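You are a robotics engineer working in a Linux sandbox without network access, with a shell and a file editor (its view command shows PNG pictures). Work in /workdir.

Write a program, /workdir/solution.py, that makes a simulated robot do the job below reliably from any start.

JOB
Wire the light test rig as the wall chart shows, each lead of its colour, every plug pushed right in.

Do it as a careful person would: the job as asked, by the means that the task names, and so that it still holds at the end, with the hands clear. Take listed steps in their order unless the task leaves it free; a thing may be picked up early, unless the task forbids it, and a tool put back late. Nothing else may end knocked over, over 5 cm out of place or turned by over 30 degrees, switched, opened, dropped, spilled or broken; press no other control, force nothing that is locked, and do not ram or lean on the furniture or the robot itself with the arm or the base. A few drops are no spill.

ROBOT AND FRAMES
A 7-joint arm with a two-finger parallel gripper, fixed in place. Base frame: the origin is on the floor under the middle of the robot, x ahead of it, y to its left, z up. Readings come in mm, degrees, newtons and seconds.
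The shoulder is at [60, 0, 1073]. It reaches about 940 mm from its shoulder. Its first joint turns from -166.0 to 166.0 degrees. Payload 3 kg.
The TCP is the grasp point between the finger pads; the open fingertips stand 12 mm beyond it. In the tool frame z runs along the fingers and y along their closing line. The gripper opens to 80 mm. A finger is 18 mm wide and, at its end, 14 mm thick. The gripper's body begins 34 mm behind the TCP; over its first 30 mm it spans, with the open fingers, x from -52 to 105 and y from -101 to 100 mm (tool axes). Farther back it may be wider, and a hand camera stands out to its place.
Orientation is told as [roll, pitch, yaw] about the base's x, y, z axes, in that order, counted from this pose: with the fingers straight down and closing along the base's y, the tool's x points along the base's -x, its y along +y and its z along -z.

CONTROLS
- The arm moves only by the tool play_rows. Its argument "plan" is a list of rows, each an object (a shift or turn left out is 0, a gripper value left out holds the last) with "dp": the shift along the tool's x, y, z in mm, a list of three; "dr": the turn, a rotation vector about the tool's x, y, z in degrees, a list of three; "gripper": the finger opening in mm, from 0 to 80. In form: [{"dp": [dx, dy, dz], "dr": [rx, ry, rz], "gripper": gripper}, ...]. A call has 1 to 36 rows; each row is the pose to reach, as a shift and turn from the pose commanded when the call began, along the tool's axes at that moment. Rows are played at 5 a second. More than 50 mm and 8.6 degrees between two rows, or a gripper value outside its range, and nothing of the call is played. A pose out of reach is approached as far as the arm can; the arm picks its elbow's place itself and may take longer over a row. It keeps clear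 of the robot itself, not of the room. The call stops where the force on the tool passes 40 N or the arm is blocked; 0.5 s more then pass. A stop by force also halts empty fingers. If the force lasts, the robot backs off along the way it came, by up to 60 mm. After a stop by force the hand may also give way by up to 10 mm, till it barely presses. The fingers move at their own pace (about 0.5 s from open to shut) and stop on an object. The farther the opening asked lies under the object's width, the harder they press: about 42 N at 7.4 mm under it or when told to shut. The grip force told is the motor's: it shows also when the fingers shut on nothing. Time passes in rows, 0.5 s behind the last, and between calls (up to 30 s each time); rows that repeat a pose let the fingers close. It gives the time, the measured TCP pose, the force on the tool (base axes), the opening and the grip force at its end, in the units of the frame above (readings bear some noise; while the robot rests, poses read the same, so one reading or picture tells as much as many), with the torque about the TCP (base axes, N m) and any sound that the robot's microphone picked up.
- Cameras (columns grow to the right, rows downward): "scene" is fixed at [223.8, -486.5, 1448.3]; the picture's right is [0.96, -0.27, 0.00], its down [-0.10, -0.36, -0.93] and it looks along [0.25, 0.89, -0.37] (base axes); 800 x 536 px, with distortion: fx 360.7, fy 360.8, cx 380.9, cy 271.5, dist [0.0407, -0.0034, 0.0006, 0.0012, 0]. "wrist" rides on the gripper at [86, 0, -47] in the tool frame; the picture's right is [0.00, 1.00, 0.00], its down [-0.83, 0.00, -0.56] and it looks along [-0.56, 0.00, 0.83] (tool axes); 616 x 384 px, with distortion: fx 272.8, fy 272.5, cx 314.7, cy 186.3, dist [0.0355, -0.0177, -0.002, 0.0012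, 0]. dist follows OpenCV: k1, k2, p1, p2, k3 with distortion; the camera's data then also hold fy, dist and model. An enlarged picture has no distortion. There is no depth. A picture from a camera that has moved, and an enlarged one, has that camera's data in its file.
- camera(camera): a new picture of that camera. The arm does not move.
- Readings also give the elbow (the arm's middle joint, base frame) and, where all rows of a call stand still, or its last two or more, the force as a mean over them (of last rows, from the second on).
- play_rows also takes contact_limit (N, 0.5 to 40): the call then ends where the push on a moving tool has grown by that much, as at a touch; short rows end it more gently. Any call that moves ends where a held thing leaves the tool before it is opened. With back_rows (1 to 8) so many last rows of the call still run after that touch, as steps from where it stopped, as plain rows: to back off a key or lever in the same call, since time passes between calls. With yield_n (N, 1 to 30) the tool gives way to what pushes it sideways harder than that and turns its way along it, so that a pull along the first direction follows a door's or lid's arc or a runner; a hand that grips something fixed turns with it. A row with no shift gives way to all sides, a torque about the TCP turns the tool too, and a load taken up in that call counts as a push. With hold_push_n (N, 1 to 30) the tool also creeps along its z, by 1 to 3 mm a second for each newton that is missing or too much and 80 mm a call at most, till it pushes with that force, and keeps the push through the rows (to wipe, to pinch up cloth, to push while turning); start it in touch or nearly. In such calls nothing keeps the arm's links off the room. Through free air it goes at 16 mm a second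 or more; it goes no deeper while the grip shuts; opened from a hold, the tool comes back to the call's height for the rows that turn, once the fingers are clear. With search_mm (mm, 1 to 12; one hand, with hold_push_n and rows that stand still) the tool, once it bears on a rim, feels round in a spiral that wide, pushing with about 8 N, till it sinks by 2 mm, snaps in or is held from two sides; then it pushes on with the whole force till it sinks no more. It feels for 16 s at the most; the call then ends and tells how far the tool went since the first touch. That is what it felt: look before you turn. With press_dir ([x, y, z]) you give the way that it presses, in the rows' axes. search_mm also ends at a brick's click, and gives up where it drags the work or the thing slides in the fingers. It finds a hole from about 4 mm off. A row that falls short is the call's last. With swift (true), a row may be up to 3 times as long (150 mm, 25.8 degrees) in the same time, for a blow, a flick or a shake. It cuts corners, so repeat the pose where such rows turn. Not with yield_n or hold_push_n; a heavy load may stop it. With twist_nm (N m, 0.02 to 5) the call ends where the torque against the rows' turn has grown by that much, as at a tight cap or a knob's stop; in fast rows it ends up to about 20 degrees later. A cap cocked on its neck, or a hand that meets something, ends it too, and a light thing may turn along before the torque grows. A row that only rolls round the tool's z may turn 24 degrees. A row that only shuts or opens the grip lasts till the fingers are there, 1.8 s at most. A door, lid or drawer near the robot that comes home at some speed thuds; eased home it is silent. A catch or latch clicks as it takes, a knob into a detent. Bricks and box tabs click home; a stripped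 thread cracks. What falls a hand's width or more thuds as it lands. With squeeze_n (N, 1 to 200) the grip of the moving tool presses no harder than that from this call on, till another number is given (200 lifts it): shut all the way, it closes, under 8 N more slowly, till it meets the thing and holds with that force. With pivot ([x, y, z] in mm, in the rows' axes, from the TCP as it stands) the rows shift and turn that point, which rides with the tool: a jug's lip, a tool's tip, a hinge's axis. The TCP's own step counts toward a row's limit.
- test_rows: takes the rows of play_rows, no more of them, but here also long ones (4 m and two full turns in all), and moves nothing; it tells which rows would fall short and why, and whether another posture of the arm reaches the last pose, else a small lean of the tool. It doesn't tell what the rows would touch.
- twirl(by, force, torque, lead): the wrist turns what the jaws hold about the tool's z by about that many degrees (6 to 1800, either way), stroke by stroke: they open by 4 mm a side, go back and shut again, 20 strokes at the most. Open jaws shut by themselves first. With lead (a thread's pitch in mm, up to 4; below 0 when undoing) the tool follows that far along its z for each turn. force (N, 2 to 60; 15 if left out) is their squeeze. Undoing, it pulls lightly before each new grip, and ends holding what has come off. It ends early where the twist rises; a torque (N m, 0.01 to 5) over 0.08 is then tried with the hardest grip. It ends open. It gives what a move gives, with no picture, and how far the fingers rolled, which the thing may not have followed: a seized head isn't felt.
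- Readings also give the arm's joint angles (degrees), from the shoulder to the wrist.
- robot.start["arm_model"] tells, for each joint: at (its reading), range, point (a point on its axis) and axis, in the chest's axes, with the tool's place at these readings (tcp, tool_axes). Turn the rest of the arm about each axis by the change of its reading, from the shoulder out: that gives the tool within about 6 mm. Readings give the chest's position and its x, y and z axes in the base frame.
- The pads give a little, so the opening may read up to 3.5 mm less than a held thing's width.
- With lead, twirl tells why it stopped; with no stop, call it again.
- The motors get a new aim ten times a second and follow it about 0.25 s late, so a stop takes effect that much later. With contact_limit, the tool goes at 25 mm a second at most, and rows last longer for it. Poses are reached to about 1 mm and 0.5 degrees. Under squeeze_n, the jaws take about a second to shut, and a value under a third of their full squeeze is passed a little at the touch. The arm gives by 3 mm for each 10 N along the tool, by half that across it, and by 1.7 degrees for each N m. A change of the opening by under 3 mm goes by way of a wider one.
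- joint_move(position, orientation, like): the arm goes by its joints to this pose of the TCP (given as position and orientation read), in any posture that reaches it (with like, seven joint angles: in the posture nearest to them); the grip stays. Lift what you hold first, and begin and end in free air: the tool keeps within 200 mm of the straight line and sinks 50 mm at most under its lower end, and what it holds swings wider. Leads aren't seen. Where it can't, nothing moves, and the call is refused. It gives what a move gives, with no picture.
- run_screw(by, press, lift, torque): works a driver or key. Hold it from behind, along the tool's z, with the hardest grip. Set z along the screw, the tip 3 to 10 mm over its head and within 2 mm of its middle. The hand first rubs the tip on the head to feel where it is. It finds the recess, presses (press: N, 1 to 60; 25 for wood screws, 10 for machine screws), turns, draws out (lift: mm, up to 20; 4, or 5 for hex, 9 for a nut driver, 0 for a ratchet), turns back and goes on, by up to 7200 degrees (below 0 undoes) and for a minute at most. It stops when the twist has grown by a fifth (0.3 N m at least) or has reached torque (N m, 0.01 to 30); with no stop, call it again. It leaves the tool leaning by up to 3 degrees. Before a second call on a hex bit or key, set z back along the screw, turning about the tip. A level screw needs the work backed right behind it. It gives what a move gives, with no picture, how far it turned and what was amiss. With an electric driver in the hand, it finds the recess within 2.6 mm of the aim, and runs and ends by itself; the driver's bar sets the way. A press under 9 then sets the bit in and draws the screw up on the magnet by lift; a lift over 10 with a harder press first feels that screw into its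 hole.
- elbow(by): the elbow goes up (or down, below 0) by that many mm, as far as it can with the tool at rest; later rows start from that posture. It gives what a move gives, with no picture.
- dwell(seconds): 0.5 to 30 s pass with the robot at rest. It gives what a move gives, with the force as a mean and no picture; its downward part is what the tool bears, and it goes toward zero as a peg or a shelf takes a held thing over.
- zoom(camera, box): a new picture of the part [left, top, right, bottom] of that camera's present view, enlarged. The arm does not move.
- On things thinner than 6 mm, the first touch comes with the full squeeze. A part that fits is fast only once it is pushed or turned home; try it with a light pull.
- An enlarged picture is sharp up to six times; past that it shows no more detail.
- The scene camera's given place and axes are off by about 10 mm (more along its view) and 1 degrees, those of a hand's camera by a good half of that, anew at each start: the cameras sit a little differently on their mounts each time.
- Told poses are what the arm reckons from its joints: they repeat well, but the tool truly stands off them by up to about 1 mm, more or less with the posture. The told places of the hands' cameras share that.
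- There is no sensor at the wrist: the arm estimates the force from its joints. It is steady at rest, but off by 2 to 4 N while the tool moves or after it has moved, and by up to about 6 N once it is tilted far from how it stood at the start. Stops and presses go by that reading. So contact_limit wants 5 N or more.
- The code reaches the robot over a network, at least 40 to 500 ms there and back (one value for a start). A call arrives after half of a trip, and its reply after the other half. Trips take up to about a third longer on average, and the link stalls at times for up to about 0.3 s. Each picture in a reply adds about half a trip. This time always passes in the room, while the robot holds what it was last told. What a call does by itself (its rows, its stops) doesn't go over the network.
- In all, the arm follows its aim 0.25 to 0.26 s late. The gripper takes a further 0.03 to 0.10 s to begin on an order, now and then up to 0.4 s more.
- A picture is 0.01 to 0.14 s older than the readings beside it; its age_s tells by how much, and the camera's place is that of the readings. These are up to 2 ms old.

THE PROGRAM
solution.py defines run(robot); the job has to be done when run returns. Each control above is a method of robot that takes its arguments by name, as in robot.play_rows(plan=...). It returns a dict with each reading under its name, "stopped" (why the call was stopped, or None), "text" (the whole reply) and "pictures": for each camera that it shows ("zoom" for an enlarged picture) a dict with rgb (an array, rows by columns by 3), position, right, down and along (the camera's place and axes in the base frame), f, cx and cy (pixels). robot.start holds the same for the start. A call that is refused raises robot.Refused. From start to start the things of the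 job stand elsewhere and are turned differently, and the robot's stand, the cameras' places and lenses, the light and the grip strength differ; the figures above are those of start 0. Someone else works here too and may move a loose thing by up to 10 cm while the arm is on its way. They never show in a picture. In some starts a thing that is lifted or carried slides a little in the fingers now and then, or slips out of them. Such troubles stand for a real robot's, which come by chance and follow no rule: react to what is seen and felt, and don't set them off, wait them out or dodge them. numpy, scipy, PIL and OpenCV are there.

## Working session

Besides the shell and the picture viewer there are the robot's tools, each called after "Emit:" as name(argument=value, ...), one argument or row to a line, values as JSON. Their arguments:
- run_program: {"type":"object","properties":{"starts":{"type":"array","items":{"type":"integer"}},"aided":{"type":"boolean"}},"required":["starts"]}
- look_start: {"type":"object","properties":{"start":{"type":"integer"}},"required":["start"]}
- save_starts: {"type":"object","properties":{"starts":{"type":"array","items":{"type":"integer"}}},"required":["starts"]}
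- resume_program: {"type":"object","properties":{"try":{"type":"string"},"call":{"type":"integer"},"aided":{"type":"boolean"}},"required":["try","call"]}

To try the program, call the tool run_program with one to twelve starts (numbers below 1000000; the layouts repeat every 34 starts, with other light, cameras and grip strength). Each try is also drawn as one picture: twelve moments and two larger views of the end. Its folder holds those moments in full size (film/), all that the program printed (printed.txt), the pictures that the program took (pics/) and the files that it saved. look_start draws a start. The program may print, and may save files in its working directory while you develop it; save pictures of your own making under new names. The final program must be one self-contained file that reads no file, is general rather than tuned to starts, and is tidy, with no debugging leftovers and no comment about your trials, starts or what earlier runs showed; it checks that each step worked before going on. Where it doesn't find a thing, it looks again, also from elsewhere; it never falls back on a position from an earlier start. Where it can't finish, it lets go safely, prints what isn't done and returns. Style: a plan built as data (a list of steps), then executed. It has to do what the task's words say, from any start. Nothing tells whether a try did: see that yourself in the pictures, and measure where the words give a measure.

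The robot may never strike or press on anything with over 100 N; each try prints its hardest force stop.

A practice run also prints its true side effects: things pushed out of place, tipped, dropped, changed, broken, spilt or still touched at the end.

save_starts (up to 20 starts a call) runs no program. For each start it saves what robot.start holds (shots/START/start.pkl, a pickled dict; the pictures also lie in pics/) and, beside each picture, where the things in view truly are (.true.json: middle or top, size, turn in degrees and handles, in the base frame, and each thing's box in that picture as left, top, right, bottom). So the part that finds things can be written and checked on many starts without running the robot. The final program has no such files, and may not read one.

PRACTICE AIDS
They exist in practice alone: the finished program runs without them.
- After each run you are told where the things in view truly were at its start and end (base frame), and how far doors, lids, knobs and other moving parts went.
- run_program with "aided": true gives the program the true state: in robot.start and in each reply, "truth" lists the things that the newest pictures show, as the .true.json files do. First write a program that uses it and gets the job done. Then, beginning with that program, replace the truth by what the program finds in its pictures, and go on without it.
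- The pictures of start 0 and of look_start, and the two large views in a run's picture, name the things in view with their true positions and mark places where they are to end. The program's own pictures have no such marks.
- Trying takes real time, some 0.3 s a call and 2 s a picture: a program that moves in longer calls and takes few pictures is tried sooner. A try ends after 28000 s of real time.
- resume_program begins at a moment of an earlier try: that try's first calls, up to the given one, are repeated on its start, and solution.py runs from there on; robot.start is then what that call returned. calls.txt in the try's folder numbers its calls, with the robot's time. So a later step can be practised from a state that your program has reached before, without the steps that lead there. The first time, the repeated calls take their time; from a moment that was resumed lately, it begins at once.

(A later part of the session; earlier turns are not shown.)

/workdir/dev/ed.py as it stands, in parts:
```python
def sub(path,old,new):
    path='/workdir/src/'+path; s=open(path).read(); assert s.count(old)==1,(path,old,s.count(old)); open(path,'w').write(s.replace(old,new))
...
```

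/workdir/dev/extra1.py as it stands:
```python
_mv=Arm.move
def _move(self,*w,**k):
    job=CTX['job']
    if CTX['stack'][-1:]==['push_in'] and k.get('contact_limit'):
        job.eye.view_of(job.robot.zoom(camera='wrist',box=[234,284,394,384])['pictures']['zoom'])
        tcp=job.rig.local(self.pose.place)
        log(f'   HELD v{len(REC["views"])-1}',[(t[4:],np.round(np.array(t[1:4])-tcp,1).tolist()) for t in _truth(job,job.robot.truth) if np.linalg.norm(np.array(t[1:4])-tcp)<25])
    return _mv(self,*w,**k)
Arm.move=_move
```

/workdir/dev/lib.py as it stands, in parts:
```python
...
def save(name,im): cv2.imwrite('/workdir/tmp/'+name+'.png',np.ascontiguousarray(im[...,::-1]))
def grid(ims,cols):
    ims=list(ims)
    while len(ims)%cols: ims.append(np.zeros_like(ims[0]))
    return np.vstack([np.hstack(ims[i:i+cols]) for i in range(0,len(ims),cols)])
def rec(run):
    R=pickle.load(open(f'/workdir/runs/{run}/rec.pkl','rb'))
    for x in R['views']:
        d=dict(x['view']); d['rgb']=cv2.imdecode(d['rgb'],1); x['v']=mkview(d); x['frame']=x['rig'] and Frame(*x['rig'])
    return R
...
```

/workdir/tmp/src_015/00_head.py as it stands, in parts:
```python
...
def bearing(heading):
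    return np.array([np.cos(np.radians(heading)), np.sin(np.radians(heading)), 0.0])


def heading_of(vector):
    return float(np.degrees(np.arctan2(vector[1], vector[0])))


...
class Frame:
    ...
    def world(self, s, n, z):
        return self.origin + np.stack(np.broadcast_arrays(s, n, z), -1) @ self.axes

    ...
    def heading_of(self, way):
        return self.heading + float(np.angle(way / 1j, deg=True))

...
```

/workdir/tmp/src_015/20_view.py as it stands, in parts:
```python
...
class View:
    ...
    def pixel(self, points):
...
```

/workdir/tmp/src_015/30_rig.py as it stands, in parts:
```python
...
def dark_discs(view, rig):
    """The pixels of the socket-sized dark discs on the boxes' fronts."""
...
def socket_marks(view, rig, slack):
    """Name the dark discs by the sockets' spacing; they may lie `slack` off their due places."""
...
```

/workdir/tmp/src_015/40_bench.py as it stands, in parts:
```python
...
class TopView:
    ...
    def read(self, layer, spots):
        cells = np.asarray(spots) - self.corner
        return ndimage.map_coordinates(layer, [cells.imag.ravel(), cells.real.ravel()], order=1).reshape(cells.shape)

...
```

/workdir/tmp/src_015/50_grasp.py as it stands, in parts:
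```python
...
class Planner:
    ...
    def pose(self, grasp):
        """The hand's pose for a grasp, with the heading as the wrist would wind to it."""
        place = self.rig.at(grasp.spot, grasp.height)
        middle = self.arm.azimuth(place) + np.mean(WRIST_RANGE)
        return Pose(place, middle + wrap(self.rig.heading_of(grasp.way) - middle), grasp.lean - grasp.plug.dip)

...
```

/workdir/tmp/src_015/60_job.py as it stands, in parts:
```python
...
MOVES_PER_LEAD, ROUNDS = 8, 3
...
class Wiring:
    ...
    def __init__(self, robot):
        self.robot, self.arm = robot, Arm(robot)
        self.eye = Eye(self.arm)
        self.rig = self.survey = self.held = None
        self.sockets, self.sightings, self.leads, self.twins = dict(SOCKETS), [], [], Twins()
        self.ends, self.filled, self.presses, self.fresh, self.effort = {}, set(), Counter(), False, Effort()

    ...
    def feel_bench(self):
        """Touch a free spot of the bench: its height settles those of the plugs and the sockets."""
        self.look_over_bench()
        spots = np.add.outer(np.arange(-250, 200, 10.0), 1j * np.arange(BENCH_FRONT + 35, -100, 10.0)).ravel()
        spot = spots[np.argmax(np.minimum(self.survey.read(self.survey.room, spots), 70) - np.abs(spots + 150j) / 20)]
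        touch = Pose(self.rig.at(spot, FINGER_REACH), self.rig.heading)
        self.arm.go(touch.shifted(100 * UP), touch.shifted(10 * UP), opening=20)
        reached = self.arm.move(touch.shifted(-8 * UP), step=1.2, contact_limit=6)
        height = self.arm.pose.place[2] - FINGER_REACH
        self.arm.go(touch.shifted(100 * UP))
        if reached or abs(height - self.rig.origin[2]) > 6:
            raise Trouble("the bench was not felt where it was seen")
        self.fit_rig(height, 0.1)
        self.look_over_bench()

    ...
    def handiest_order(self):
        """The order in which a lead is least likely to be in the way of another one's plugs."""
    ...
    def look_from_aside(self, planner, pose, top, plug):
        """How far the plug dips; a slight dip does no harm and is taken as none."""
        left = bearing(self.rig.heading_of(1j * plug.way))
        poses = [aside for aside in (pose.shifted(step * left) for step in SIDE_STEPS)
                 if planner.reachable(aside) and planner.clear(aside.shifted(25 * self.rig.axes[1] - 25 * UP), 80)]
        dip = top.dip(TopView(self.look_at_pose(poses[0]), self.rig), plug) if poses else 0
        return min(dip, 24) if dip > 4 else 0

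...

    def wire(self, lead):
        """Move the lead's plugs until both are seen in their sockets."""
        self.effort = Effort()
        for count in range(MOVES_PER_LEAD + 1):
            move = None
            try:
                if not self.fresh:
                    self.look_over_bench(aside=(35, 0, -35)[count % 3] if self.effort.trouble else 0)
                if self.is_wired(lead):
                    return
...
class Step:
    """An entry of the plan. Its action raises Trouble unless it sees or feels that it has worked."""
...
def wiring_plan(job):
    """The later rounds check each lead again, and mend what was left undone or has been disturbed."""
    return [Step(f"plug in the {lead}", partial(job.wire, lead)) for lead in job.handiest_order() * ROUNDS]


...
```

View /workdir/tmp/a.png

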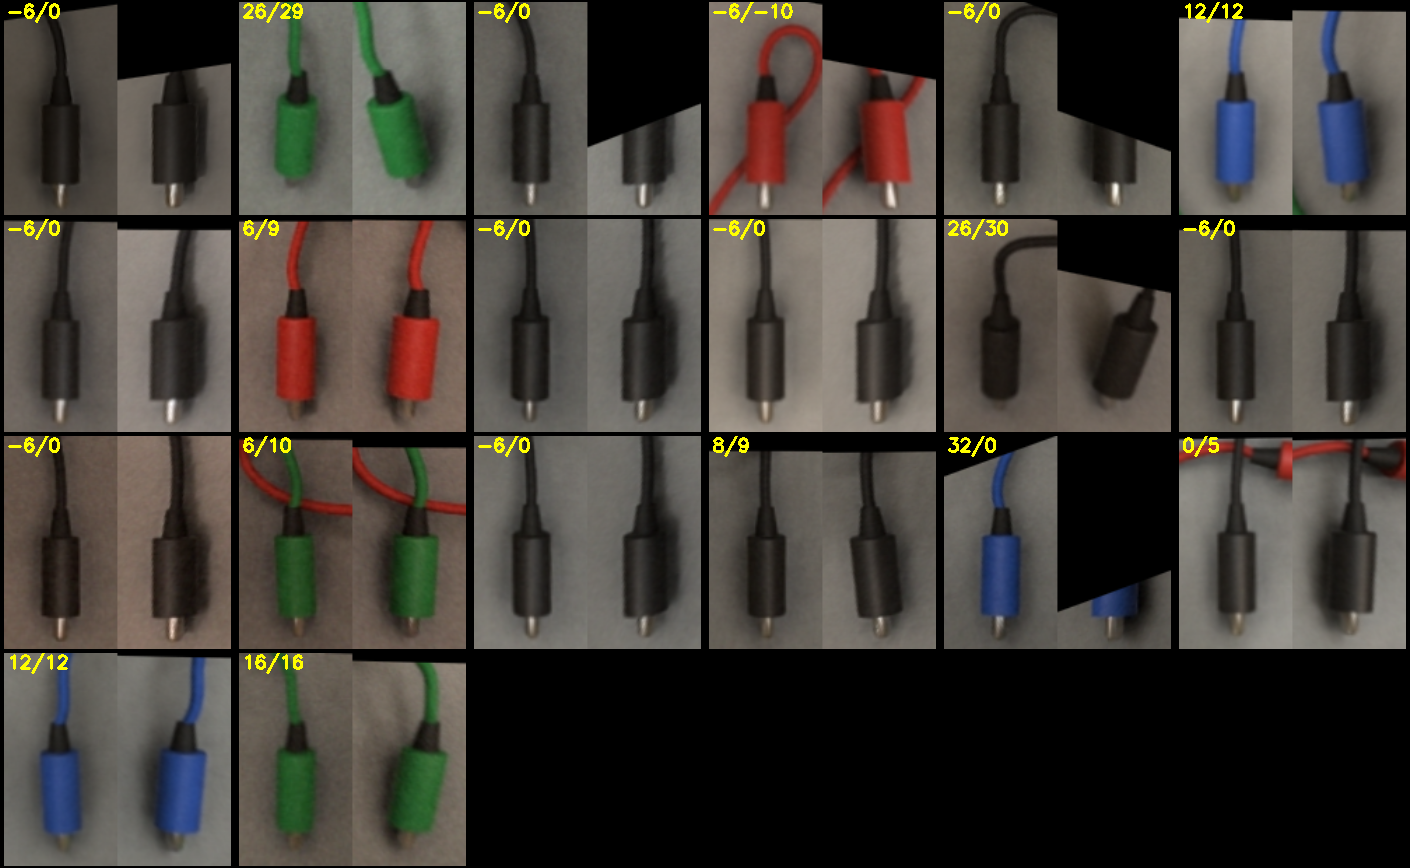

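```bash
cd /workdir && python - <<'E'
exec(open('dev/ed.py').read())
f='src/60_job.py'
try:
    sub(f,'''        left = bearing(self.rig.heading_of(1j * plug.way))
''','''        left = bearing(pose.heading + 90)
''')
except Exception as e:
    print(repr(e)); print(open('dev/ed.py').read())
E
grep -n "left = bearing" src/60_job.py
```

```text
FileNotFoundError(2, 'No such file or directory')
def sub(path,old,new):
    path='/workdir/src/'+path; s=open(path).read(); assert s.count(old)==1,(path,old,s.count(old)); open(path,'w').write(s.replace(old,new))
def between(path,a,b,new):
    path='/workdir/src/'+path; s=open(path).read(); i=s.index(a); j=s.index(b,i) if b else len(s); open(path,'w').write(s[:i]+new+s[j:])

237:        left = bearing(self.rig.heading_of(1j * plug.way))
```

```bash
cd /workdir && python - <<'E'
exec(open('dev/ed.py').read())
f='60_job.py'
sub(f,'''        left = bearing(self.rig.heading_of(1j * plug.way))
''','''        left = bearing(pose.heading + 90)
''')
sub(f,"step=1.2, contact_limit=6)","step=0.7, contact_limit=6)")
sub(f,'''        self.eye = Eye(self.arm)
''','''        self.eye, self.rest = Eye(self.arm), self.arm.pose
''')
sub(f,'''    def wire(self, lead):
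''','''    def withdraw(self):
        self.arm.go(self.rest, opening=80)

    def wire(self, lead):
''')
sub(f,'''    return [Step(f"plug in the {lead}", partial(job.wire, lead)) for lead in job.handiest_order() * ROUNDS]
''','''    return [*(Step(f"plug in the {lead}", partial(job.wire, lead)) for lead in job.handiest_order() * ROUNDS),
            Step("draw the hand back", job.withdraw, 2)]
''')
E
dev/build.sh dev/extra1.py
```

```text
1414 solution.py
```

Emit:
run_program(
  starts=[124,125,126,127,128,129,130,131,132,133,134,135],
  aided=true,
)

```text
start 124: the program ran to its end; ended at 862 s after 405 calls; force stops 0; side effects: none; picture: runs/027_start124/film.png
truly, at the start (base frame, mm): black test lead middle [181.0, 721.0, 744.0]; black barrel plug middle [85.0, 693.0, 747.0], turned 122.0 degrees; black barrel plug middle [114.0, 650.0, 747.0], turned 122.0 degrees; black test lead middle [235.0, 687.0, 744.0]; black barrel plug middle [163.0, 625.0, 747.0], turned 147.0 degrees; black barrel plug middle [200.0, 590.0, 747.0], turned 148.0 degrees; green test lead middle [465.0, 334.0, 743.0]; green barrel plug middle [349.0, 301.0, 747.0], turned 118.0 degrees; green barrel plug middle [373.0, 256.0, 747.0], turned 118.0 degrees; blue test lead middle [586.0, 283.0, 743.0]; blue barrel plug middle [469.0, 253.0, 747.0], turned 117.0 degrees; blue barrel plug middle [492.0, 207.0, 747.0], turned 117.0 degrees; red test lead middle [385.0, 567.0, 743.0]; red barrel plug middle [271.0, 539.0, 747.0], turned 142.0 degrees; red barrel plug middle [311.0, 508.0, 747.0], turned 142.0 degrees; blue t-shirt middle [685.0, 96.0, 788.0], its own corners (two of the hem, then the upper outer ends) [[613.0, 157.0, 748.0], [706.0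, 102.0, 746.0], [537.0, 61.0, 756.0], [679.0, 187.0, 745.0]], the middle of its top edge [741.0, -5.0, 748.0], 12% lying open
truly, at the end (base frame, mm): black test lead middle [226.0, 704.0, 771.0]; black barrel plug middle [269.0, 743.0, 782.0], turned 135.0 degrees; black barrel plug middle [210.0, 803.0, 782.0], turned 135.0 degrees; black test lead middle [282.0, 642.0, 762.0]; black barrel plug middle [356.0, 656.0, 782.0], turned -45.0 degrees; black barrel plug middle [306.0, 707.0, 782.0], turned 135.0 degrees; green test lead middle [431.0, 450.0, 761.0]; green barrel plug middle [582.0, 430.0, 782.0], turned -45.0 degrees; green barrel plug middle [388.0, 624.0, 782.0], turned 135.0 degrees; blue test lead middle [478.0, 423.0, 764.0]; blue barrel plug middle [419.0, 593.0, 783.0], turned -45.0 degrees; blue barrel plug middle [649.0, 363.0, 782.0], turned -45.0 degrees; red test lead middle [444.0, 514.0, 759.0]; red barrel plug middle [450.0, 562.0, 782.0], turned -44.0 degrees; red barrel plug middle [515.0, 497.0, 782.0], turned -45.0 degrees; blue t-shirt middle [685.0, 96.0, 788.0], its own corners (two of the hem, then the upper outer ends) [[613.0, 157.0, 748.0], [706.0, 102.0, 746.0], [537.0, 61.0, 756.0], [679.0, 187.0, 745.0]], the middle of its top edge [741.0, -5.0, 748.0], 12% lying open
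black lead from supply OUT to dimmer IN: the fingers closed on nothing; looking again
black lead from supply OUT to dimmer IN: the plug did not snap in; looking again
The rig is wired as the chart shows.

start 125: the program ran to its end; ended at 745 s after 322 calls; force stops 0; side effects: none; picture: runs/027_start125/film.png
truly, at the start (base frame, mm): black test lead middle [149.0, 648.0, 746.0]; black barrel plug middle [52.0, 648.0, 747.0], turned 111.0 degrees; black barrel plug middle [63.0, 589.0, 748.0], turned 108.0 degrees; black test lead middle [161.0, 656.0, 743.0]; black barrel plug middle [115.0, 567.0, 747.0], turned 168.0 degrees; black barrel plug middle [166.0, 558.0, 747.0], turned 166.0 degrees; green test lead middle [382.0, 422.0, 743.0]; green barrel plug middle [289.0, 345.0, 747.0], turned 139.0 degrees; green barrel plug middle [327.0, 313.0, 747.0], turned 149.0 degrees; blue test lead middle [469.0, 400.0, 743.0]; blue barrel plug middle [425.0, 287.0, 747.0], turned 170.0 degrees; blue barrel plug middle [476.0, 279.0, 747.0], turned 172.0 degrees; red test lead middle [279.0, 512.0, 743.0]; red barrel plug middle [179.0, 444.0, 747.0], turned 137.0 degrees; red barrel plug middle [217.0, 409.0, 747.0], turned 137.0 degrees; blue t-shirt middle [685.0, 96.0, 788.0], its own corners (two of the hem, then the upper outer ends) [[613.0, 157.0, 748.0], [706.0, 102.0, 746.0], [537.0, 61.0, 756.0], [679.0, 187.0, 745.0]], the middle of its top edge [741.0, -5.0, 748.0], 12% lying open
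truly, at the end (base frame, mm): black test lead middle [175.0, 706.0, 763.0]; black barrel plug middle [269.0, 743.0, 782.0], turned -45.0 degrees; black barrel plug middle [209.0, 803.0, 782.0], turned -45.0 degrees; black test lead middle [304.0, 603.0, 771.0]; black barrel plug middle [356.0, 656.0, 782.0], turned -45.0 degrees; black barrel plug middle [306.0, 707.0, 782.0], turned 135.0 degrees; green test lead middle [465.0, 476.0, 768.0]; green barrel plug middle [582.0, 430.0, 782.0], turned -45.0 degrees; green barrel plug middle [388.0, 623.0, 782.0], turned -41.0 degrees; blue test lead middle [496.0, 435.0, 770.0]; blue barrel plug middle [649.0, 363.0, 782.0], turned -44.0 degrees; blue barrel plug middle [419.0, 593.0, 782.0], turned 135.0 degrees; red test lead middle [454.0, 489.0, 757.0]; red barrel plug middle [515.0, 497.0, 782.0], turned -45.0 degrees; red barrel plug middle [450.0, 562.0, 782.0], turned 135.0 degrees; blue t-shirt middle [685.0, 96.0, 788.0], its own corners (two of the hem, then the upper outer ends) [[613.0, 157.0, 748.0], [706.0, 102.0, 746.0], [537.0, 61.0, 756.0], [679.0, 187.0, 745.0]], the middle of its top edge [741.0, -5.0, 748.0], 12% lying open
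truly, parts that move: door lever turns from 0 (shut) to 40 (open) degrees: -0 at the start, -0 to -0 on the way, -0 at the end
The rig is wired as the chart shows.

start 126: the program ran to its end; ended at 669 s after 329 calls; force stops 0; side effects: none; picture: runs/027_start126/film.png
truly, at the start (base frame, mm): black test lead middle [354.0, 688.0, 743.0]; black barrel plug middle [316.0, 611.0, 747.0], turned 153.0 degrees; black barrel plug middle [362.0, 588.0, 747.0], turned 153.0 degrees; black test lead middle [404.0, 586.0, 743.0]; black barrel plug middle [337.0, 509.0, 747.0], turned 158.0 degrees; black barrel plug middle [385.0, 490.0, 747.0], turned 158.0 degrees; green test lead middle [633.0, 367.0, 743.0]; green barrel plug middle [541.0, 309.0, 747.0], turned 121.0 degrees; green barrel plug middle [568.0, 265.0, 747.0], turned 121.0 degrees; blue test lead middle [778.0, 192.0, 743.0]; blue barrel plug middle [673.0, 162.0, 747.0], turned 100.0 degrees; blue barrel plug middle [682.0, 111.0, 747.0], turned 100.0 degrees; red test lead middle [550.0, 494.0, 743.0]; red barrel plug middle [470.0, 477.0, 747.0], turned 109.0 degrees; red barrel plug middle [486.0, 428.0, 747.0], turned 109.0 degrees
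truly, at the end (base frame, mm): black test lead middle [373.0, 686.0, 774.0]; black barrel plug middle [351.0, 732.0, 782.0], turned -46.0 degrees; black barrel plug middle [410.0, 673.0, 782.0], turned -45.0 degrees; black test lead middle [405.0, 546.0, 763.0]; black barrel plug middle [498.0, 585.0, 783.0], turned -45.0 degrees; black barrel plug middle [447.0, 636.0, 782.0], turned -45.0 degrees; green test lead middle [564.0, 385.0, 757.0]; green barrel plug middle [724.0, 359.0, 782.0], turned -45.0 degrees; green barrel plug middle [529.0, 554.0, 782.0], turned -44.0 degrees; blue test lead middle [634.0, 354.0, 765.0]; blue barrel plug middle [560.0, 523.0, 782.0], turned -45.0 degrees; blue barrel plug middle [791.0, 292.0, 782.0], turned -45.0 degrees; red test lead middle [583.0, 428.0, 768.0]; red barrel plug middle [656.0, 426.0, 782.0], turned -45.0 degrees; red barrel plug middle [591.0, 492.0, 782.0], turned -45.0 degrees
The rig is wired as the chart shows.

start 127: the program ran to its end; ended at 679 s after 316 calls; force stops 0; side effects: none; picture: runs/027_start127/film.png
truly, at the start (base frame, mm): black test lead middle [166.0, 680.0, 744.0]; black barrel plug middle [69.0, 651.0, 747.0], turned 122.0 degrees; black barrel plug middle [100.0, 608.0, 747.0], turned 120.0 degrees; black test lead middle [255.0, 687.0, 743.0]; black barrel plug middle [184.0, 624.0, 747.0], turned 153.0 degrees; black barrel plug middle [219.0, 592.0, 747.0], turned 144.0 degrees; green test lead middle [483.0, 354.0, 743.0]; green barrel plug middle [377.0, 296.0, 747.0], turned 131.0 degrees; green barrel plug middle [411.0, 257.0, 747.0], turned 131.0 degrees; blue test lead middle [612.0, 381.0, 786.0]; blue barrel plug middle [523.0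, 340.0, 747.0], turned 128.0 degrees; blue barrel plug middle [564.0, 299.0, 747.0], turned 134.0 degrees; red test lead middle [400.0, 479.0, 743.0]; red barrel plug middle [288.0, 433.0, 747.0], turned 125.0 degrees; red barrel plug middle [317.0, 390.0, 747.0], turned 125.0 degrees
truly, at the end (base frame, mm): black test lead middle [223.0, 694.0, 766.0]; black barrel plug middle [269.0, 743.0, 782.0], turned -45.0 degrees; black barrel plug middle [209.0, 803.0, 782.0], turned -45.0 degrees; black test lead middle [259.0, 636.0, 768.0]; black barrel plug middle [356.0, 656.0, 782.0], turned -45.0 degrees; black barrel plug middle [306.0, 707.0, 782.0], turned -45.0 degrees; green test lead middle [435.0, 462.0, 763.0]; green barrel plug middle [582.0, 430.0, 782.0], turned -45.0 degrees; green barrel plug middle [388.0, 624.0, 782.0], turned -45.0 degrees; blue test lead middle [472.0, 430.0, 770.0]; blue barrel plug middle [418.0, 593.0, 783.0], turned 137.0 degrees; blue barrel plug middle [649.0, 363.0, 782.0], turned 134.0 degrees; red test lead middle [417.0, 476.0, 774.0]; red barrel plug middle [515.0, 497.0, 782.0], turned -45.0 degrees; red barrel plug middle [450.0, 562.0, 783.0], turned 135.0 degrees
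The rig is wired as the chart shows.

start 128: the program ran to its end; ended at 1023 s after 428 calls; force stops 0; side effects: none; picture: runs/027_start128/film.png
truly, at the start (base frame, mm): black test lead middle [188.0, 641.0, 743.0]; black barrel plug middle [102.0, 590.0, 747.0], turned 136.0 degrees; black barrel plug middle [139.0, 554.0, 747.0], turned 136.0 degrees; black test lead middle [415.0, 608.0, 743.0]; black barrel plug middle [315.0, 619.0, 747.0], turned 99.0 degrees; black barrel plug middle [325.0, 568.0, 747.0], turned 99.0 degrees; green test lead middle [613.0, 429.0, 743.0]; green barrel plug middle [550.0, 365.0, 747.0], turned 171.0 degrees; green barrel plug middle [601.0, 357.0, 747.0], turned 171.0 degrees; blue test lead middle [656.0, 243.0, 743.0]; blue barrel plug middle [588.0, 143.0, 747.0], turned 158.0 degrees; blue barrel plug middle [636.0, 124.0, 747.0], turned 158.0 degrees; red test lead middle [476.0, 537.0, 743.0]; red barrel plug middle [373.0, 485.0, 747.0], turned 169.0 degrees; red barrel plug middle [424.0, 475.0, 747.0], turned 169.0 degrees
truly, at the end (base frame, mm): black test lead middle [281.0, 671.0, 763.0]; black barrel plug middle [375.0, 708.0, 783.0], turned -45.0 degrees; black barrel plug middle [315.0, 767.0, 782.0], turned -45.0 degrees; black test lead middle [376.0, 576.0, 762.0]; black barrel plug middle [463.0, 620.0, 782.0], turned -45.0 degrees; black barrel plug middle [412.0, 671.0, 782.0], turned -45.0 degrees; green test lead middle [540.0, 458.0, 761.0]; green barrel plug middle [688.0, 395.0, 782.0], turned -46.0 degrees; green barrel plug middle [494.0, 589.0, 782.0], turned -45.0 degrees; blue test lead middle [602.0, 430.0, 776.0]; blue barrel plug middle [755.0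, 327.0, 782.0], turned 135.0 degrees; blue barrel plug middle [525.0, 558.0, 782.0], turned -46.0 degrees; red test lead middle [530.0, 519.0, 772.0]; red barrel plug middle [556.0, 527.0, 782.0], turned -45.0 degrees; red barrel plug middle [621.0, 462.0, 782.0], turned -45.0 degrees
blue lead from splitter B to blue IN: the plug did not snap in; looking again
The rig is wired as the chart shows.

start 129: the program ran to its end; ended at 738 s after 326 calls; force stops 0; side effects: none; picture: runs/027_start129/film.png
truly, at the start (base frame, mm): black test lead middle [220.0, 741.0, 743.0]; black barrel plug middle [132.0, 699.0, 747.0], turned 156.0 degrees; black barrel plug middle [179.0, 678.0, 747.0], turned 156.0 degrees; black test lead middle [283.0, 541.0, 743.0]; black barrel plug middle [216.0, 468.0, 747.0], turned 152.0 degrees; black barrel plug middle [262.0, 444.0, 747.0], turned 152.0 degrees; green test lead middle [481.0, 328.0, 743.0]; green barrel plug middle [391.0, 247.0, 747.0], turned 144.0 degrees; green barrel plug middle [433.0, 217.0, 747.0], turned 144.0 degrees; blue test lead middle [639.0, 316.0, 743.0]; blue barrel plug middle [557.0, 266.0, 747.0], turned 124.0 degrees; blue barrel plug middle [586.0, 223.0, 747.0], turned 124.0 degrees; red test lead middle [427.0, 528.0, 743.0]; red barrel plug middle [325.0, 485.0, 747.0], turned 146.0 degrees; red barrel plug middle [368.0, 456.0, 747.0], turned 146.0 degrees; blue t-shirt middle [721.0, 61.0, 788.0], its own corners (two of the hem, then the upper outer ends) [[649.0, 121.0, 748.0], [742.0, 67.0, 746.0], [573.0, 26.0, 756.0], [714.0, 152.0, 745.0]], the middle of its top edge [776.0, -41.0, 748.0], 12% lying open
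truly, at the end (base frame, mm): black test lead middle [232.0, 679.0, 772.0]; black barrel plug middle [245.0, 767.0, 782.0], turned -45.0 degrees; black barrel plug middle [304.0, 708.0, 782.0], turned -45.0 degrees; black test lead middle [304.0, 577.0, 762.0]; black barrel plug middle [392.0, 620.0, 782.0], turned -45.0 degrees; black barrel plug middle [341.0, 671.0, 782.0], turned -45.0 degrees; green test lead middle [478.0, 417.0, 761.0]; green barrel plug middle [617.0, 395.0, 782.0], turned -45.0 degrees; green barrel plug middle [423.0, 589.0, 782.0], turned 135.0 degrees; blue test lead middle [537.0, 399.0, 771.0]; blue barrel plug middle [685.0, 327.0, 782.0], turned -45.0 degrees; blue barrel plug middle [454.0, 558.0, 783.0], turned -45.0 degrees; red test lead middle [466.0, 453.0, 759.0]; red barrel plug middle [485.0, 527.0, 782.0], turned -45.0 degrees; red barrel plug middle [550.0, 462.0, 782.0], turned -45.0 degrees; blue t-shirt middle [721.0, 61.0, 788.0], its own corners (two of the hem, then the upper outer ends) [[649.0, 121.0, 748.0], [742.0, 67.0, 746.0], [573.0, 26.0, 756.0], [714.0, 152.0, 745.0]], the middle of its top edge [776.0, -41.0, 748.0], 12% lying open
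truly, parts that move: door lever turns from 0 (shut) to 40 (open) degrees: -0 at the start, -0 to -0 on the way, -0 at the end
The rig is wired as the chart shows.

start 130: the program ran to its end; ended at 818 s after 382 calls; force stops 0; side effects: none; picture: runs/027_start130/film.png
truly, at the start (base frame, mm): black test lead middle [170.0, 621.0, 743.0]; black barrel plug middle [123.0, 534.0, 747.0], turned 167.0 degrees; black barrel plug middle [173.0, 522.0, 747.0], turned 167.0 degrees; black test lead middle [333.0, 551.0, 743.0]; black barrel plug middle [268.0, 478.0, 747.0], turned 158.0 degrees; black barrel plug middle [316.0, 459.0, 747.0], turned 158.0 degrees; green test lead middle [528.0, 346.0, 743.0]; green barrel plug middle [445.0, 269.0, 747.0], turned 167.0 degrees; green barrel plug middle [495.0, 257.0, 747.0], turned 167.0 degrees; blue test lead middle [651.0, 234.0, 743.0]; blue barrel plug middle [601.0, 147.0, 747.0], turned 145.0 degrees; blue barrel plug middle [644.0, 118.0, 747.0], turned 145.0 degrees; red test lead middle [426.0, 429.0, 743.0]; red barrel plug middle [334.0, 366.0, 747.0], turned 125.0 degrees; red barrel plug middle [364.0, 324.0, 747.0], turned 125.0 degrees
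truly, at the end (base frame, mm): black test lead middle [214.0, 598.0, 762.0]; black barrel plug middle [304.0, 637.0, 782.0], turned -45.0 degrees; black barrel plug middle [245.0, 697.0, 782.0], turned -45.0 degrees; black test lead middle [302.0, 512.0, 764.0]; black barrel plug middle [391.0, 549.0, 783.0], turned -45.0 degrees; black barrel plug middle [341.0, 600.0, 783.0], turned -45.0 degrees; green test lead middle [460.0, 349.0, 762.0]; green barrel plug middle [423.0, 518.0, 782.0], turned 135.0 degrees; green barrel plug middle [617.0, 324.0, 782.0], turned 135.0 degrees; blue test lead middle [533.0, 328.0, 779.0]; blue barrel plug middle [454.0, 487.0, 782.0], turned -45.0 degrees; blue barrel plug middle [685.0, 257.0, 782.0], turned -45.0 degrees; red test lead middle [488.0, 324.0, 775.0]; red barrel plug middle [550.0, 391.0, 782.0], turned -45.0 degrees; red barrel plug middle [485.0, 456.0, 782.0], turned 137.0 degrees
green lead from splitter A to green IN: the fingers closed on nothing; looking again
The rig is wired as the chart shows.

start 131: the program ran to its end; ended at 600 s after 278 calls; force stops 0; side effects: none; picture: runs/027_start131/film.png
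truly, at the start (base frame, mm): black test lead middle [140.0, 680.0, 743.0]; black barrel plug middle [41.0, 688.0, 747.0], turned 101.0 degrees; black barrel plug middle [51.0, 637.0, 747.0], turned 101.0 degrees; black test lead middle [280.0, 675.0, 743.0]; black barrel plug middle [237.0, 588.0, 747.0], turned 167.0 degrees; black barrel plug middle [288.0, 576.0, 747.0], turned 167.0 degrees; green test lead middle [510.0, 449.0, 743.0]; green barrel plug middle [442.0, 373.0, 747.0], turned 151.0 degrees; green barrel plug middle [487.0, 347.0, 747.0], turned 151.0 degrees; blue test lead middle [597.0, 231.0, 743.0]; blue barrel plug middle [487.0, 203.0, 747.0], turned 104.0 degrees; blue barrel plug middle [499.0, 154.0, 747.0], turned 104.0 degrees; red test lead middle [306.0, 536.0, 743.0]; red barrel plug middle [239.0, 436.0, 747.0], turned 159.0 degrees; red barrel plug middle [288.0, 417.0, 747.0], turned 159.0 degrees; blue t-shirt middle [685.0, 96.0, 788.0], its own corners (two of the hem, then the upper outer ends) [[613.0, 157.0, 748.0], [706.0, 102.0, 746.0], [537.0, 61.0, 756.0], [679.0, 187.0, 745.0]], the middle of its top edge [741.0, -5.0, 748.0], 12% lying open
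truly, at the end (base frame, mm): black test lead middle [174.0, 706.0, 761.0]; black barrel plug middle [269.0, 743.0, 781.0], turned -46.0 degrees; black barrel plug middle [209.0, 803.0, 782.0], turned -45.0 degrees; black test lead middle [272.0, 611.0, 761.0]; black barrel plug middle [357.0, 656.0, 782.0], turned -45.0 degrees; black barrel plug middle [306.0, 706.0, 782.0], turned -44.0 degrees; green test lead middle [422.0, 464.0, 754.0]; green barrel plug middle [582.0, 430.0, 782.0], turned -46.0 degrees; green barrel plug middle [388.0, 624.0, 782.0], turned -44.0 degrees; blue test lead middle [486.0, 421.0, 762.0]; blue barrel plug middle [419.0, 593.0, 782.0], turned -45.0 degrees; blue barrel plug middle [649.0, 363.0, 782.0], turned -45.0 degrees; red test lead middle [447.0, 531.0, 756.0]; red barrel plug middle [515.0, 497.0, 782.0], turned -44.0 degrees; red barrel plug middle [450.0, 562.0, 782.0], turned 135.0 degrees; blue t-shirt middle [685.0, 96.0, 788.0], its own corners (two of the hem, then the upper outer ends) [[613.0, 157.0, 748.0], [706.0, 102.0, 746.0], [537.0, 61.0, 756.0], [679.0, 187.0, 745.0]], the middle of its top edge [741.0, -5.0, 748.0], 12% lying open
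truly, parts that move: door lever turns from 0 (shut) to 40 (open) degrees: -0 at the start, -0 to -0 on the way, -0 at the end
The rig is wired as the chart shows.

start 132: the program ran to its end; ended at 993 s after 445 calls; force stops 1, the hardest at 40 N; side effects: none; picture: runs/027_start132/film.png
truly, at the start (base frame, mm): black test lead middle [281.0, 668.0, 743.0]; black barrel plug middle [206.0, 615.0, 747.0], turned 131.0 degrees; black barrel plug middle [240.0, 576.0, 747.0], turned 131.0 degrees; black test lead middle [264.0, 530.0, 743.0]; black barrel plug middle [204.0, 451.0, 747.0], turned 158.0 degrees; black barrel plug middle [252.0, 432.0, 747.0], turned 158.0 degrees; green test lead middle [595.0, 266.0, 743.0]; green barrel plug middle [479.0, 276.0, 747.0], turned 97.0 degrees; green barrel plug middle [478.0, 223.0, 747.0], turned 102.0 degrees; blue test lead middle [619.0, 236.0, 743.0]; blue barrel plug middle [549.0, 139.0, 747.0], turned 157.0 degrees; blue barrel plug middle [593.0, 117.0, 747.0], turned 154.0 degrees; red test lead middle [507.0, 419.0, 743.0]; red barrel plug middle [386.0, 420.0, 747.0], turned 103.0 degrees; red barrel plug middle [398.0, 369.0, 747.0], turned 102.0 degrees
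truly, at the end (base frame, mm): black test lead middle [289.0, 625.0, 770.0]; black barrel plug middle [340.0, 673.0, 782.0], turned -45.0 degrees; black barrel plug middle [280.0, 732.0, 782.0], turned 135.0 degrees; black test lead middle [339.0, 542.0, 762.0]; black barrel plug middle [427.0, 585.0, 782.0], turned -45.0 degrees; black barrel plug middle [376.0, 636.0, 782.0], turned -45.0 degrees; green test lead middle [487.0, 388.0, 758.0]; green barrel plug middle [653.0, 359.0, 782.0], turned -46.0 degrees; green barrel plug middle [458.0, 554.0, 782.0], turned -45.0 degrees; blue test lead middle [552.0, 367.0, 757.0]; blue barrel plug middle [720.0, 292.0, 782.0], turned 135.0 degrees; blue barrel plug middle [489.0, 523.0, 782.0], turned -45.0 degrees; red test lead middle [502.0, 372.0, 770.0]; red barrel plug middle [520.0, 492.0, 782.0], turned -46.0 degrees; red barrel plug middle [586.0, 427.0, 782.0], turned 135.0 degrees
truly, parts that move: door lever turns from 0 (shut) to 40 (open) degrees: -0 at the start, -0 to -0 on the way, -0 at the end
black lead from supply OUT to dimmer IN: the plug no longer lies where it was seen; looking again
black lead from supply OUT to dimmer IN: the plug no longer lies where it was seen; looking again
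black lead from supply OUT to dimmer IN: the plug no longer lies where it was seen; looking again
black lead from supply OUT to dimmer IN: the plug no longer lies where it was seen; looking again
black lead from supply OUT to dimmer IN: the plug no longer lies where it was seen; looking again
black lead from supply OUT to dimmer IN: the plug no longer lies where it was seen; looking again
Could not plug in the black lead from supply OUT to dimmer IN: its plugs are not both in their sockets
green lead from splitter A to green IN: the hand did not get where it was sent; looking again
The rig is wired as the chart shows.

start 133: the program ran to its end; ended at 629 s after 305 calls; force stops 0; side effects: none; picture: runs/027_start133/film.png
truly, at the start (base frame, mm): black test lead middle [253.0, 672.0, 743.0]; black barrel plug middle [185.0, 600.0, 747.0], turned 152.0 degrees; black barrel plug middle [231.0, 575.0, 747.0], turned 152.0 degrees; black test lead middle [286.0, 479.0, 743.0]; black barrel plug middle [206.0, 419.0, 747.0], turned 142.0 degrees; black barrel plug middle [247.0, 387.0, 747.0], turned 142.0 degrees; green test lead middle [505.0, 436.0, 744.0]; green barrel plug middle [441.0, 337.0, 747.0], turned 161.0 degrees; green barrel plug middle [491.0, 320.0, 747.0], turned 161.0 degrees; blue test lead middle [540.0, 287.0, 743.0]; blue barrel plug middle [450.0, 207.0, 747.0], turned 144.0 degrees; blue barrel plug middle [491.0, 177.0, 747.0], turned 143.0 degrees; red test lead middle [460.0, 458.0, 742.0]; red barrel plug middle [364.0, 393.0, 747.0], turned 139.0 degrees; red barrel plug middle [403.0, 359.0, 747.0], turned 139.0 degrees
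truly, at the end (base frame, mm): black test lead middle [246.0, 635.0, 762.0]; black barrel plug middle [340.0, 673.0, 782.0], turned -45.0 degrees; black barrel plug middle [280.0, 732.0, 782.0], turned -45.0 degrees; black test lead middle [338.0, 542.0, 763.0]; black barrel plug middle [427.0, 585.0, 782.0], turned -45.0 degrees; black barrel plug middle [376.0, 636.0, 782.0], turned -45.0 degrees; green test lead middle [530.0, 436.0, 765.0]; green barrel plug middle [458.0, 554.0, 782.0], turned -45.0 degrees; green barrel plug middle [653.0, 359.0, 782.0], turned -45.0 degrees; blue test lead middle [547.0, 348.0, 761.0]; blue barrel plug middle [720.0, 292.0, 782.0], turned -45.0 degrees; blue barrel plug middle [489.0, 523.0, 782.0], turned -45.0 degrees; red test lead middle [481.0, 433.0, 763.0]; red barrel plug middle [586.0, 426.0, 782.0], turned -45.0 degrees; red barrel plug middle [521.0, 492.0, 782.0], turned -45.0 degrees
truly, parts that move: door lever turns from 0 (shut) to 40 (open) degrees: -0 at the start, -0 to -0 on the way, -0 at the end
The rig is wired as the chart shows.

start 134: the program ran to its end; ended at 79 s after 52 calls; force stops 0; side effects: none; picture: runs/027_start134/film.png
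truly, at the start (base frame, mm): black test lead middle [250.0, 600.0, 743.0]; black barrel plug middle [151.0, 598.0, 747.0], turned 107.0 degrees; black barrel plug middle [166.0, 548.0, 747.0], turned 107.0 degrees; black test lead middle [360.0, 592.0, 743.0]; black barrel plug middle [276.0, 537.0, 747.0], turned 150.0 degrees; black barrel plug middle [321.0, 512.0, 747.0], turned 150.0 degrees; green test lead middle [589.0, 426.0, 775.0]; green barrel plug middle [508.0, 355.0, 747.0], turned 146.0 degrees; green barrel plug middle [551.0, 325.0, 747.0], turned 146.0 degrees; blue test lead middle [668.0, 294.0, 743.0]; blue barrel plug middle [583.0, 236.0, 747.0], turned 161.0 degrees; blue barrel plug middle [632.0, 220.0, 747.0], turned 161.0 degrees; red test lead middle [424.0, 376.0, 743.0]; red barrel plug middle [305.0, 361.0, 747.0], turned 110.0 degrees; red barrel plug middle [322.0, 312.0, 747.0], turned 109.0 degrees
truly, at the end (base frame, mm): black test lead middle [250.0, 600.0, 743.0]; black barrel plug middle [151.0, 598.0, 747.0], turned 107.0 degrees; black barrel plug middle [166.0, 548.0, 747.0], turned 107.0 degrees; black test lead middle [360.0, 592.0, 743.0]; black barrel plug middle [276.0, 537.0, 747.0], turned 150.0 degrees; black barrel plug middle [321.0, 512.0, 747.0], turned 150.0 degrees; green test lead middle [589.0, 426.0, 775.0]; green barrel plug middle [508.0, 355.0, 747.0], turned 146.0 degrees; green barrel plug middle [551.0, 325.0, 747.0], turned 146.0 degrees; blue test lead middle [668.0, 294.0, 743.0]; blue barrel plug middle [583.0, 236.0, 747.0], turned 161.0 degrees; blue barrel plug middle [632.0, 220.0, 747.0], turned 161.0 degrees; red test lead middle [424.0, 376.0, 743.0]; red barrel plug middle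 [305.0, 361.0, 747.0], turned 110.0 degrees; red barrel plug middle [322.0, 312.0, 747.0], turned 109.0 degrees
Could not locate the sockets: the sockets are not to be made out
Could not locate the sockets: the sockets are not to be made out
Not done: no lead is wired.

start 135: the program ran to its end; ended at 694 s after 323 calls; force stops 0; side effects: none; picture: runs/027_start135/film.png
truly, at the start (base frame, mm): black test lead middle [731.0, 369.0, 743.0]; black barrel plug middle [648.0, 379.0, 747.0], turned 85.0 degrees; black barrel plug middle [643.0, 328.0, 747.0], turned 85.0 degrees; black test lead middle [666.0, 301.0, 743.0]; black barrel plug middle [563.0, 311.0, 747.0], turned 125.0 degrees; black barrel plug middle [592.0, 269.0, 747.0], turned 125.0 degrees; green test lead middle [719.0, -42.0, 743.0]; green barrel plug middle [619.0, -27.0, 747.0], turned 80.0 degrees; green barrel plug middle [610.0, -78.0, 747.0], turned 80.0 degrees; blue test lead middle [704.0, -165.0, 743.0]; blue barrel plug middle [586.0, -126.0, 747.0], turned 98.0 degrees; blue barrel plug middle [594.0, -177.0, 747.0], turned 98.0 degrees; red test lead middle [731.0, 113.0, 743.0]; red barrel plug middle [641.0, 152.0, 747.0], turned 86.0 degrees; red barrel plug middle [638.0, 100.0, 747.0], turned 86.0 degrees
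truly, at the end (base frame, mm): black test lead middle [681.0, 358.0, 765.0]; black barrel plug middle [766.0, 336.0, 782.0], turned -90.0 degrees; black barrel plug middle [765.0, 420.0, 782.0], turned -91.0 degrees; black test lead middle [683.0, 248.0, 762.0]; black barrel plug middle [765.0, 283.0, 782.0], turned -89.0 degrees; black barrel plug middle [765.0, 212.0, 781.0], turned -89.0 degrees; green test lead middle [705.0, 32.0, 755.0]; green barrel plug middle [766.0, -107.0, 782.0], turned -90.0 degrees; green barrel plug middle [766.0, 168.0, 782.0], turned -90.0 degrees; blue test lead middle [684.0, -37.0, 757.0]; blue barrel plug middle [766.0, -202.0, 782.0], turned -90.0 degrees; blue barrel plug middle [766.0, 124.0, 782.0], turned -90.0 degrees; red test lead middle [715.0, 71.0, 762.0]; red barrel plug middle [766.0, -12.0, 782.0], turned -90.0 degrees; red barrel plug middle [766.0, 79.0, 782.0], turned -89.0 degrees
The rig is wired as the chart shows.
```

```bash
cd /workdir && cat > dev/t35.py <<'E'
exec(open('/workdir/dev/lib.py').read())
R=rec(sys.argv[1]); ims=[]
for i,x in enumerate(R['views'][:int(sys.argv[2])]):
    v,rig=x['v'],x['frame']; im=v.rgb.copy()
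    if x['stack'][-1:]==['find_sockets']:
        px=dark_discs(v,rig); m=socket_marks(v,rig,60)
        for p in px: cv2.circle(im,tuple(np.round(p).astype(int)),7,(255,255,0),1)
        for s in SOCKETS.values(): cv2.drawMarker(im,tuple(np.round(v.pixel(rig.world(s,0,SOCKET_Z))).astype(int)),(255,0,255),markerSize=6)
        print(i,rig.origin,round(rig.heading,1),len(px),list(m))
    ims.append(im)
save('a',grid(ims[:6],2))
E
python dev/t35.py 027_start134 14
```

```text
1 [506.96 462.82 740.  ] 52.6 3 ['red IN', 'green IN', 'blue IN']
2 [506.96 462.82 740.  ] 52.6 2 ['splitter C', 'red IN']
3 [506.96 462.82 740.  ] 52.6 3 ['splitter IN', 'splitter A', 'splitter B']
4 [506.96 462.82 740.  ] 52.6 3 []
5 [506.96 462.82 740.  ] 52.6 3 []
6 [506.96 462.82 740.  ] 52.6 0 []
7 [506.96 462.82 740.  ] 52.6 3 ['red IN', 'green IN', 'blue IN']
8 [506.96 462.82 740.  ] 52.6 3 ['splitter B', 'splitter C', 'red IN']
9 [506.96 462.82 740.  ] 52.6 2 ['splitter A', 'splitter B']
10 [506.96 462.82 740.  ] 52.6 3 ['splitter C', 'red IN', 'green IN']
11 [506.96 462.82 740.  ] 52.6 3 ['red IN', 'green IN', 'blue IN']
12 [506.96 462.82 740.  ] 52.6 0 []
13 [506.96 462.82 740.  ] 52.6 3 ['red IN', 'green IN', 'blue IN']
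```

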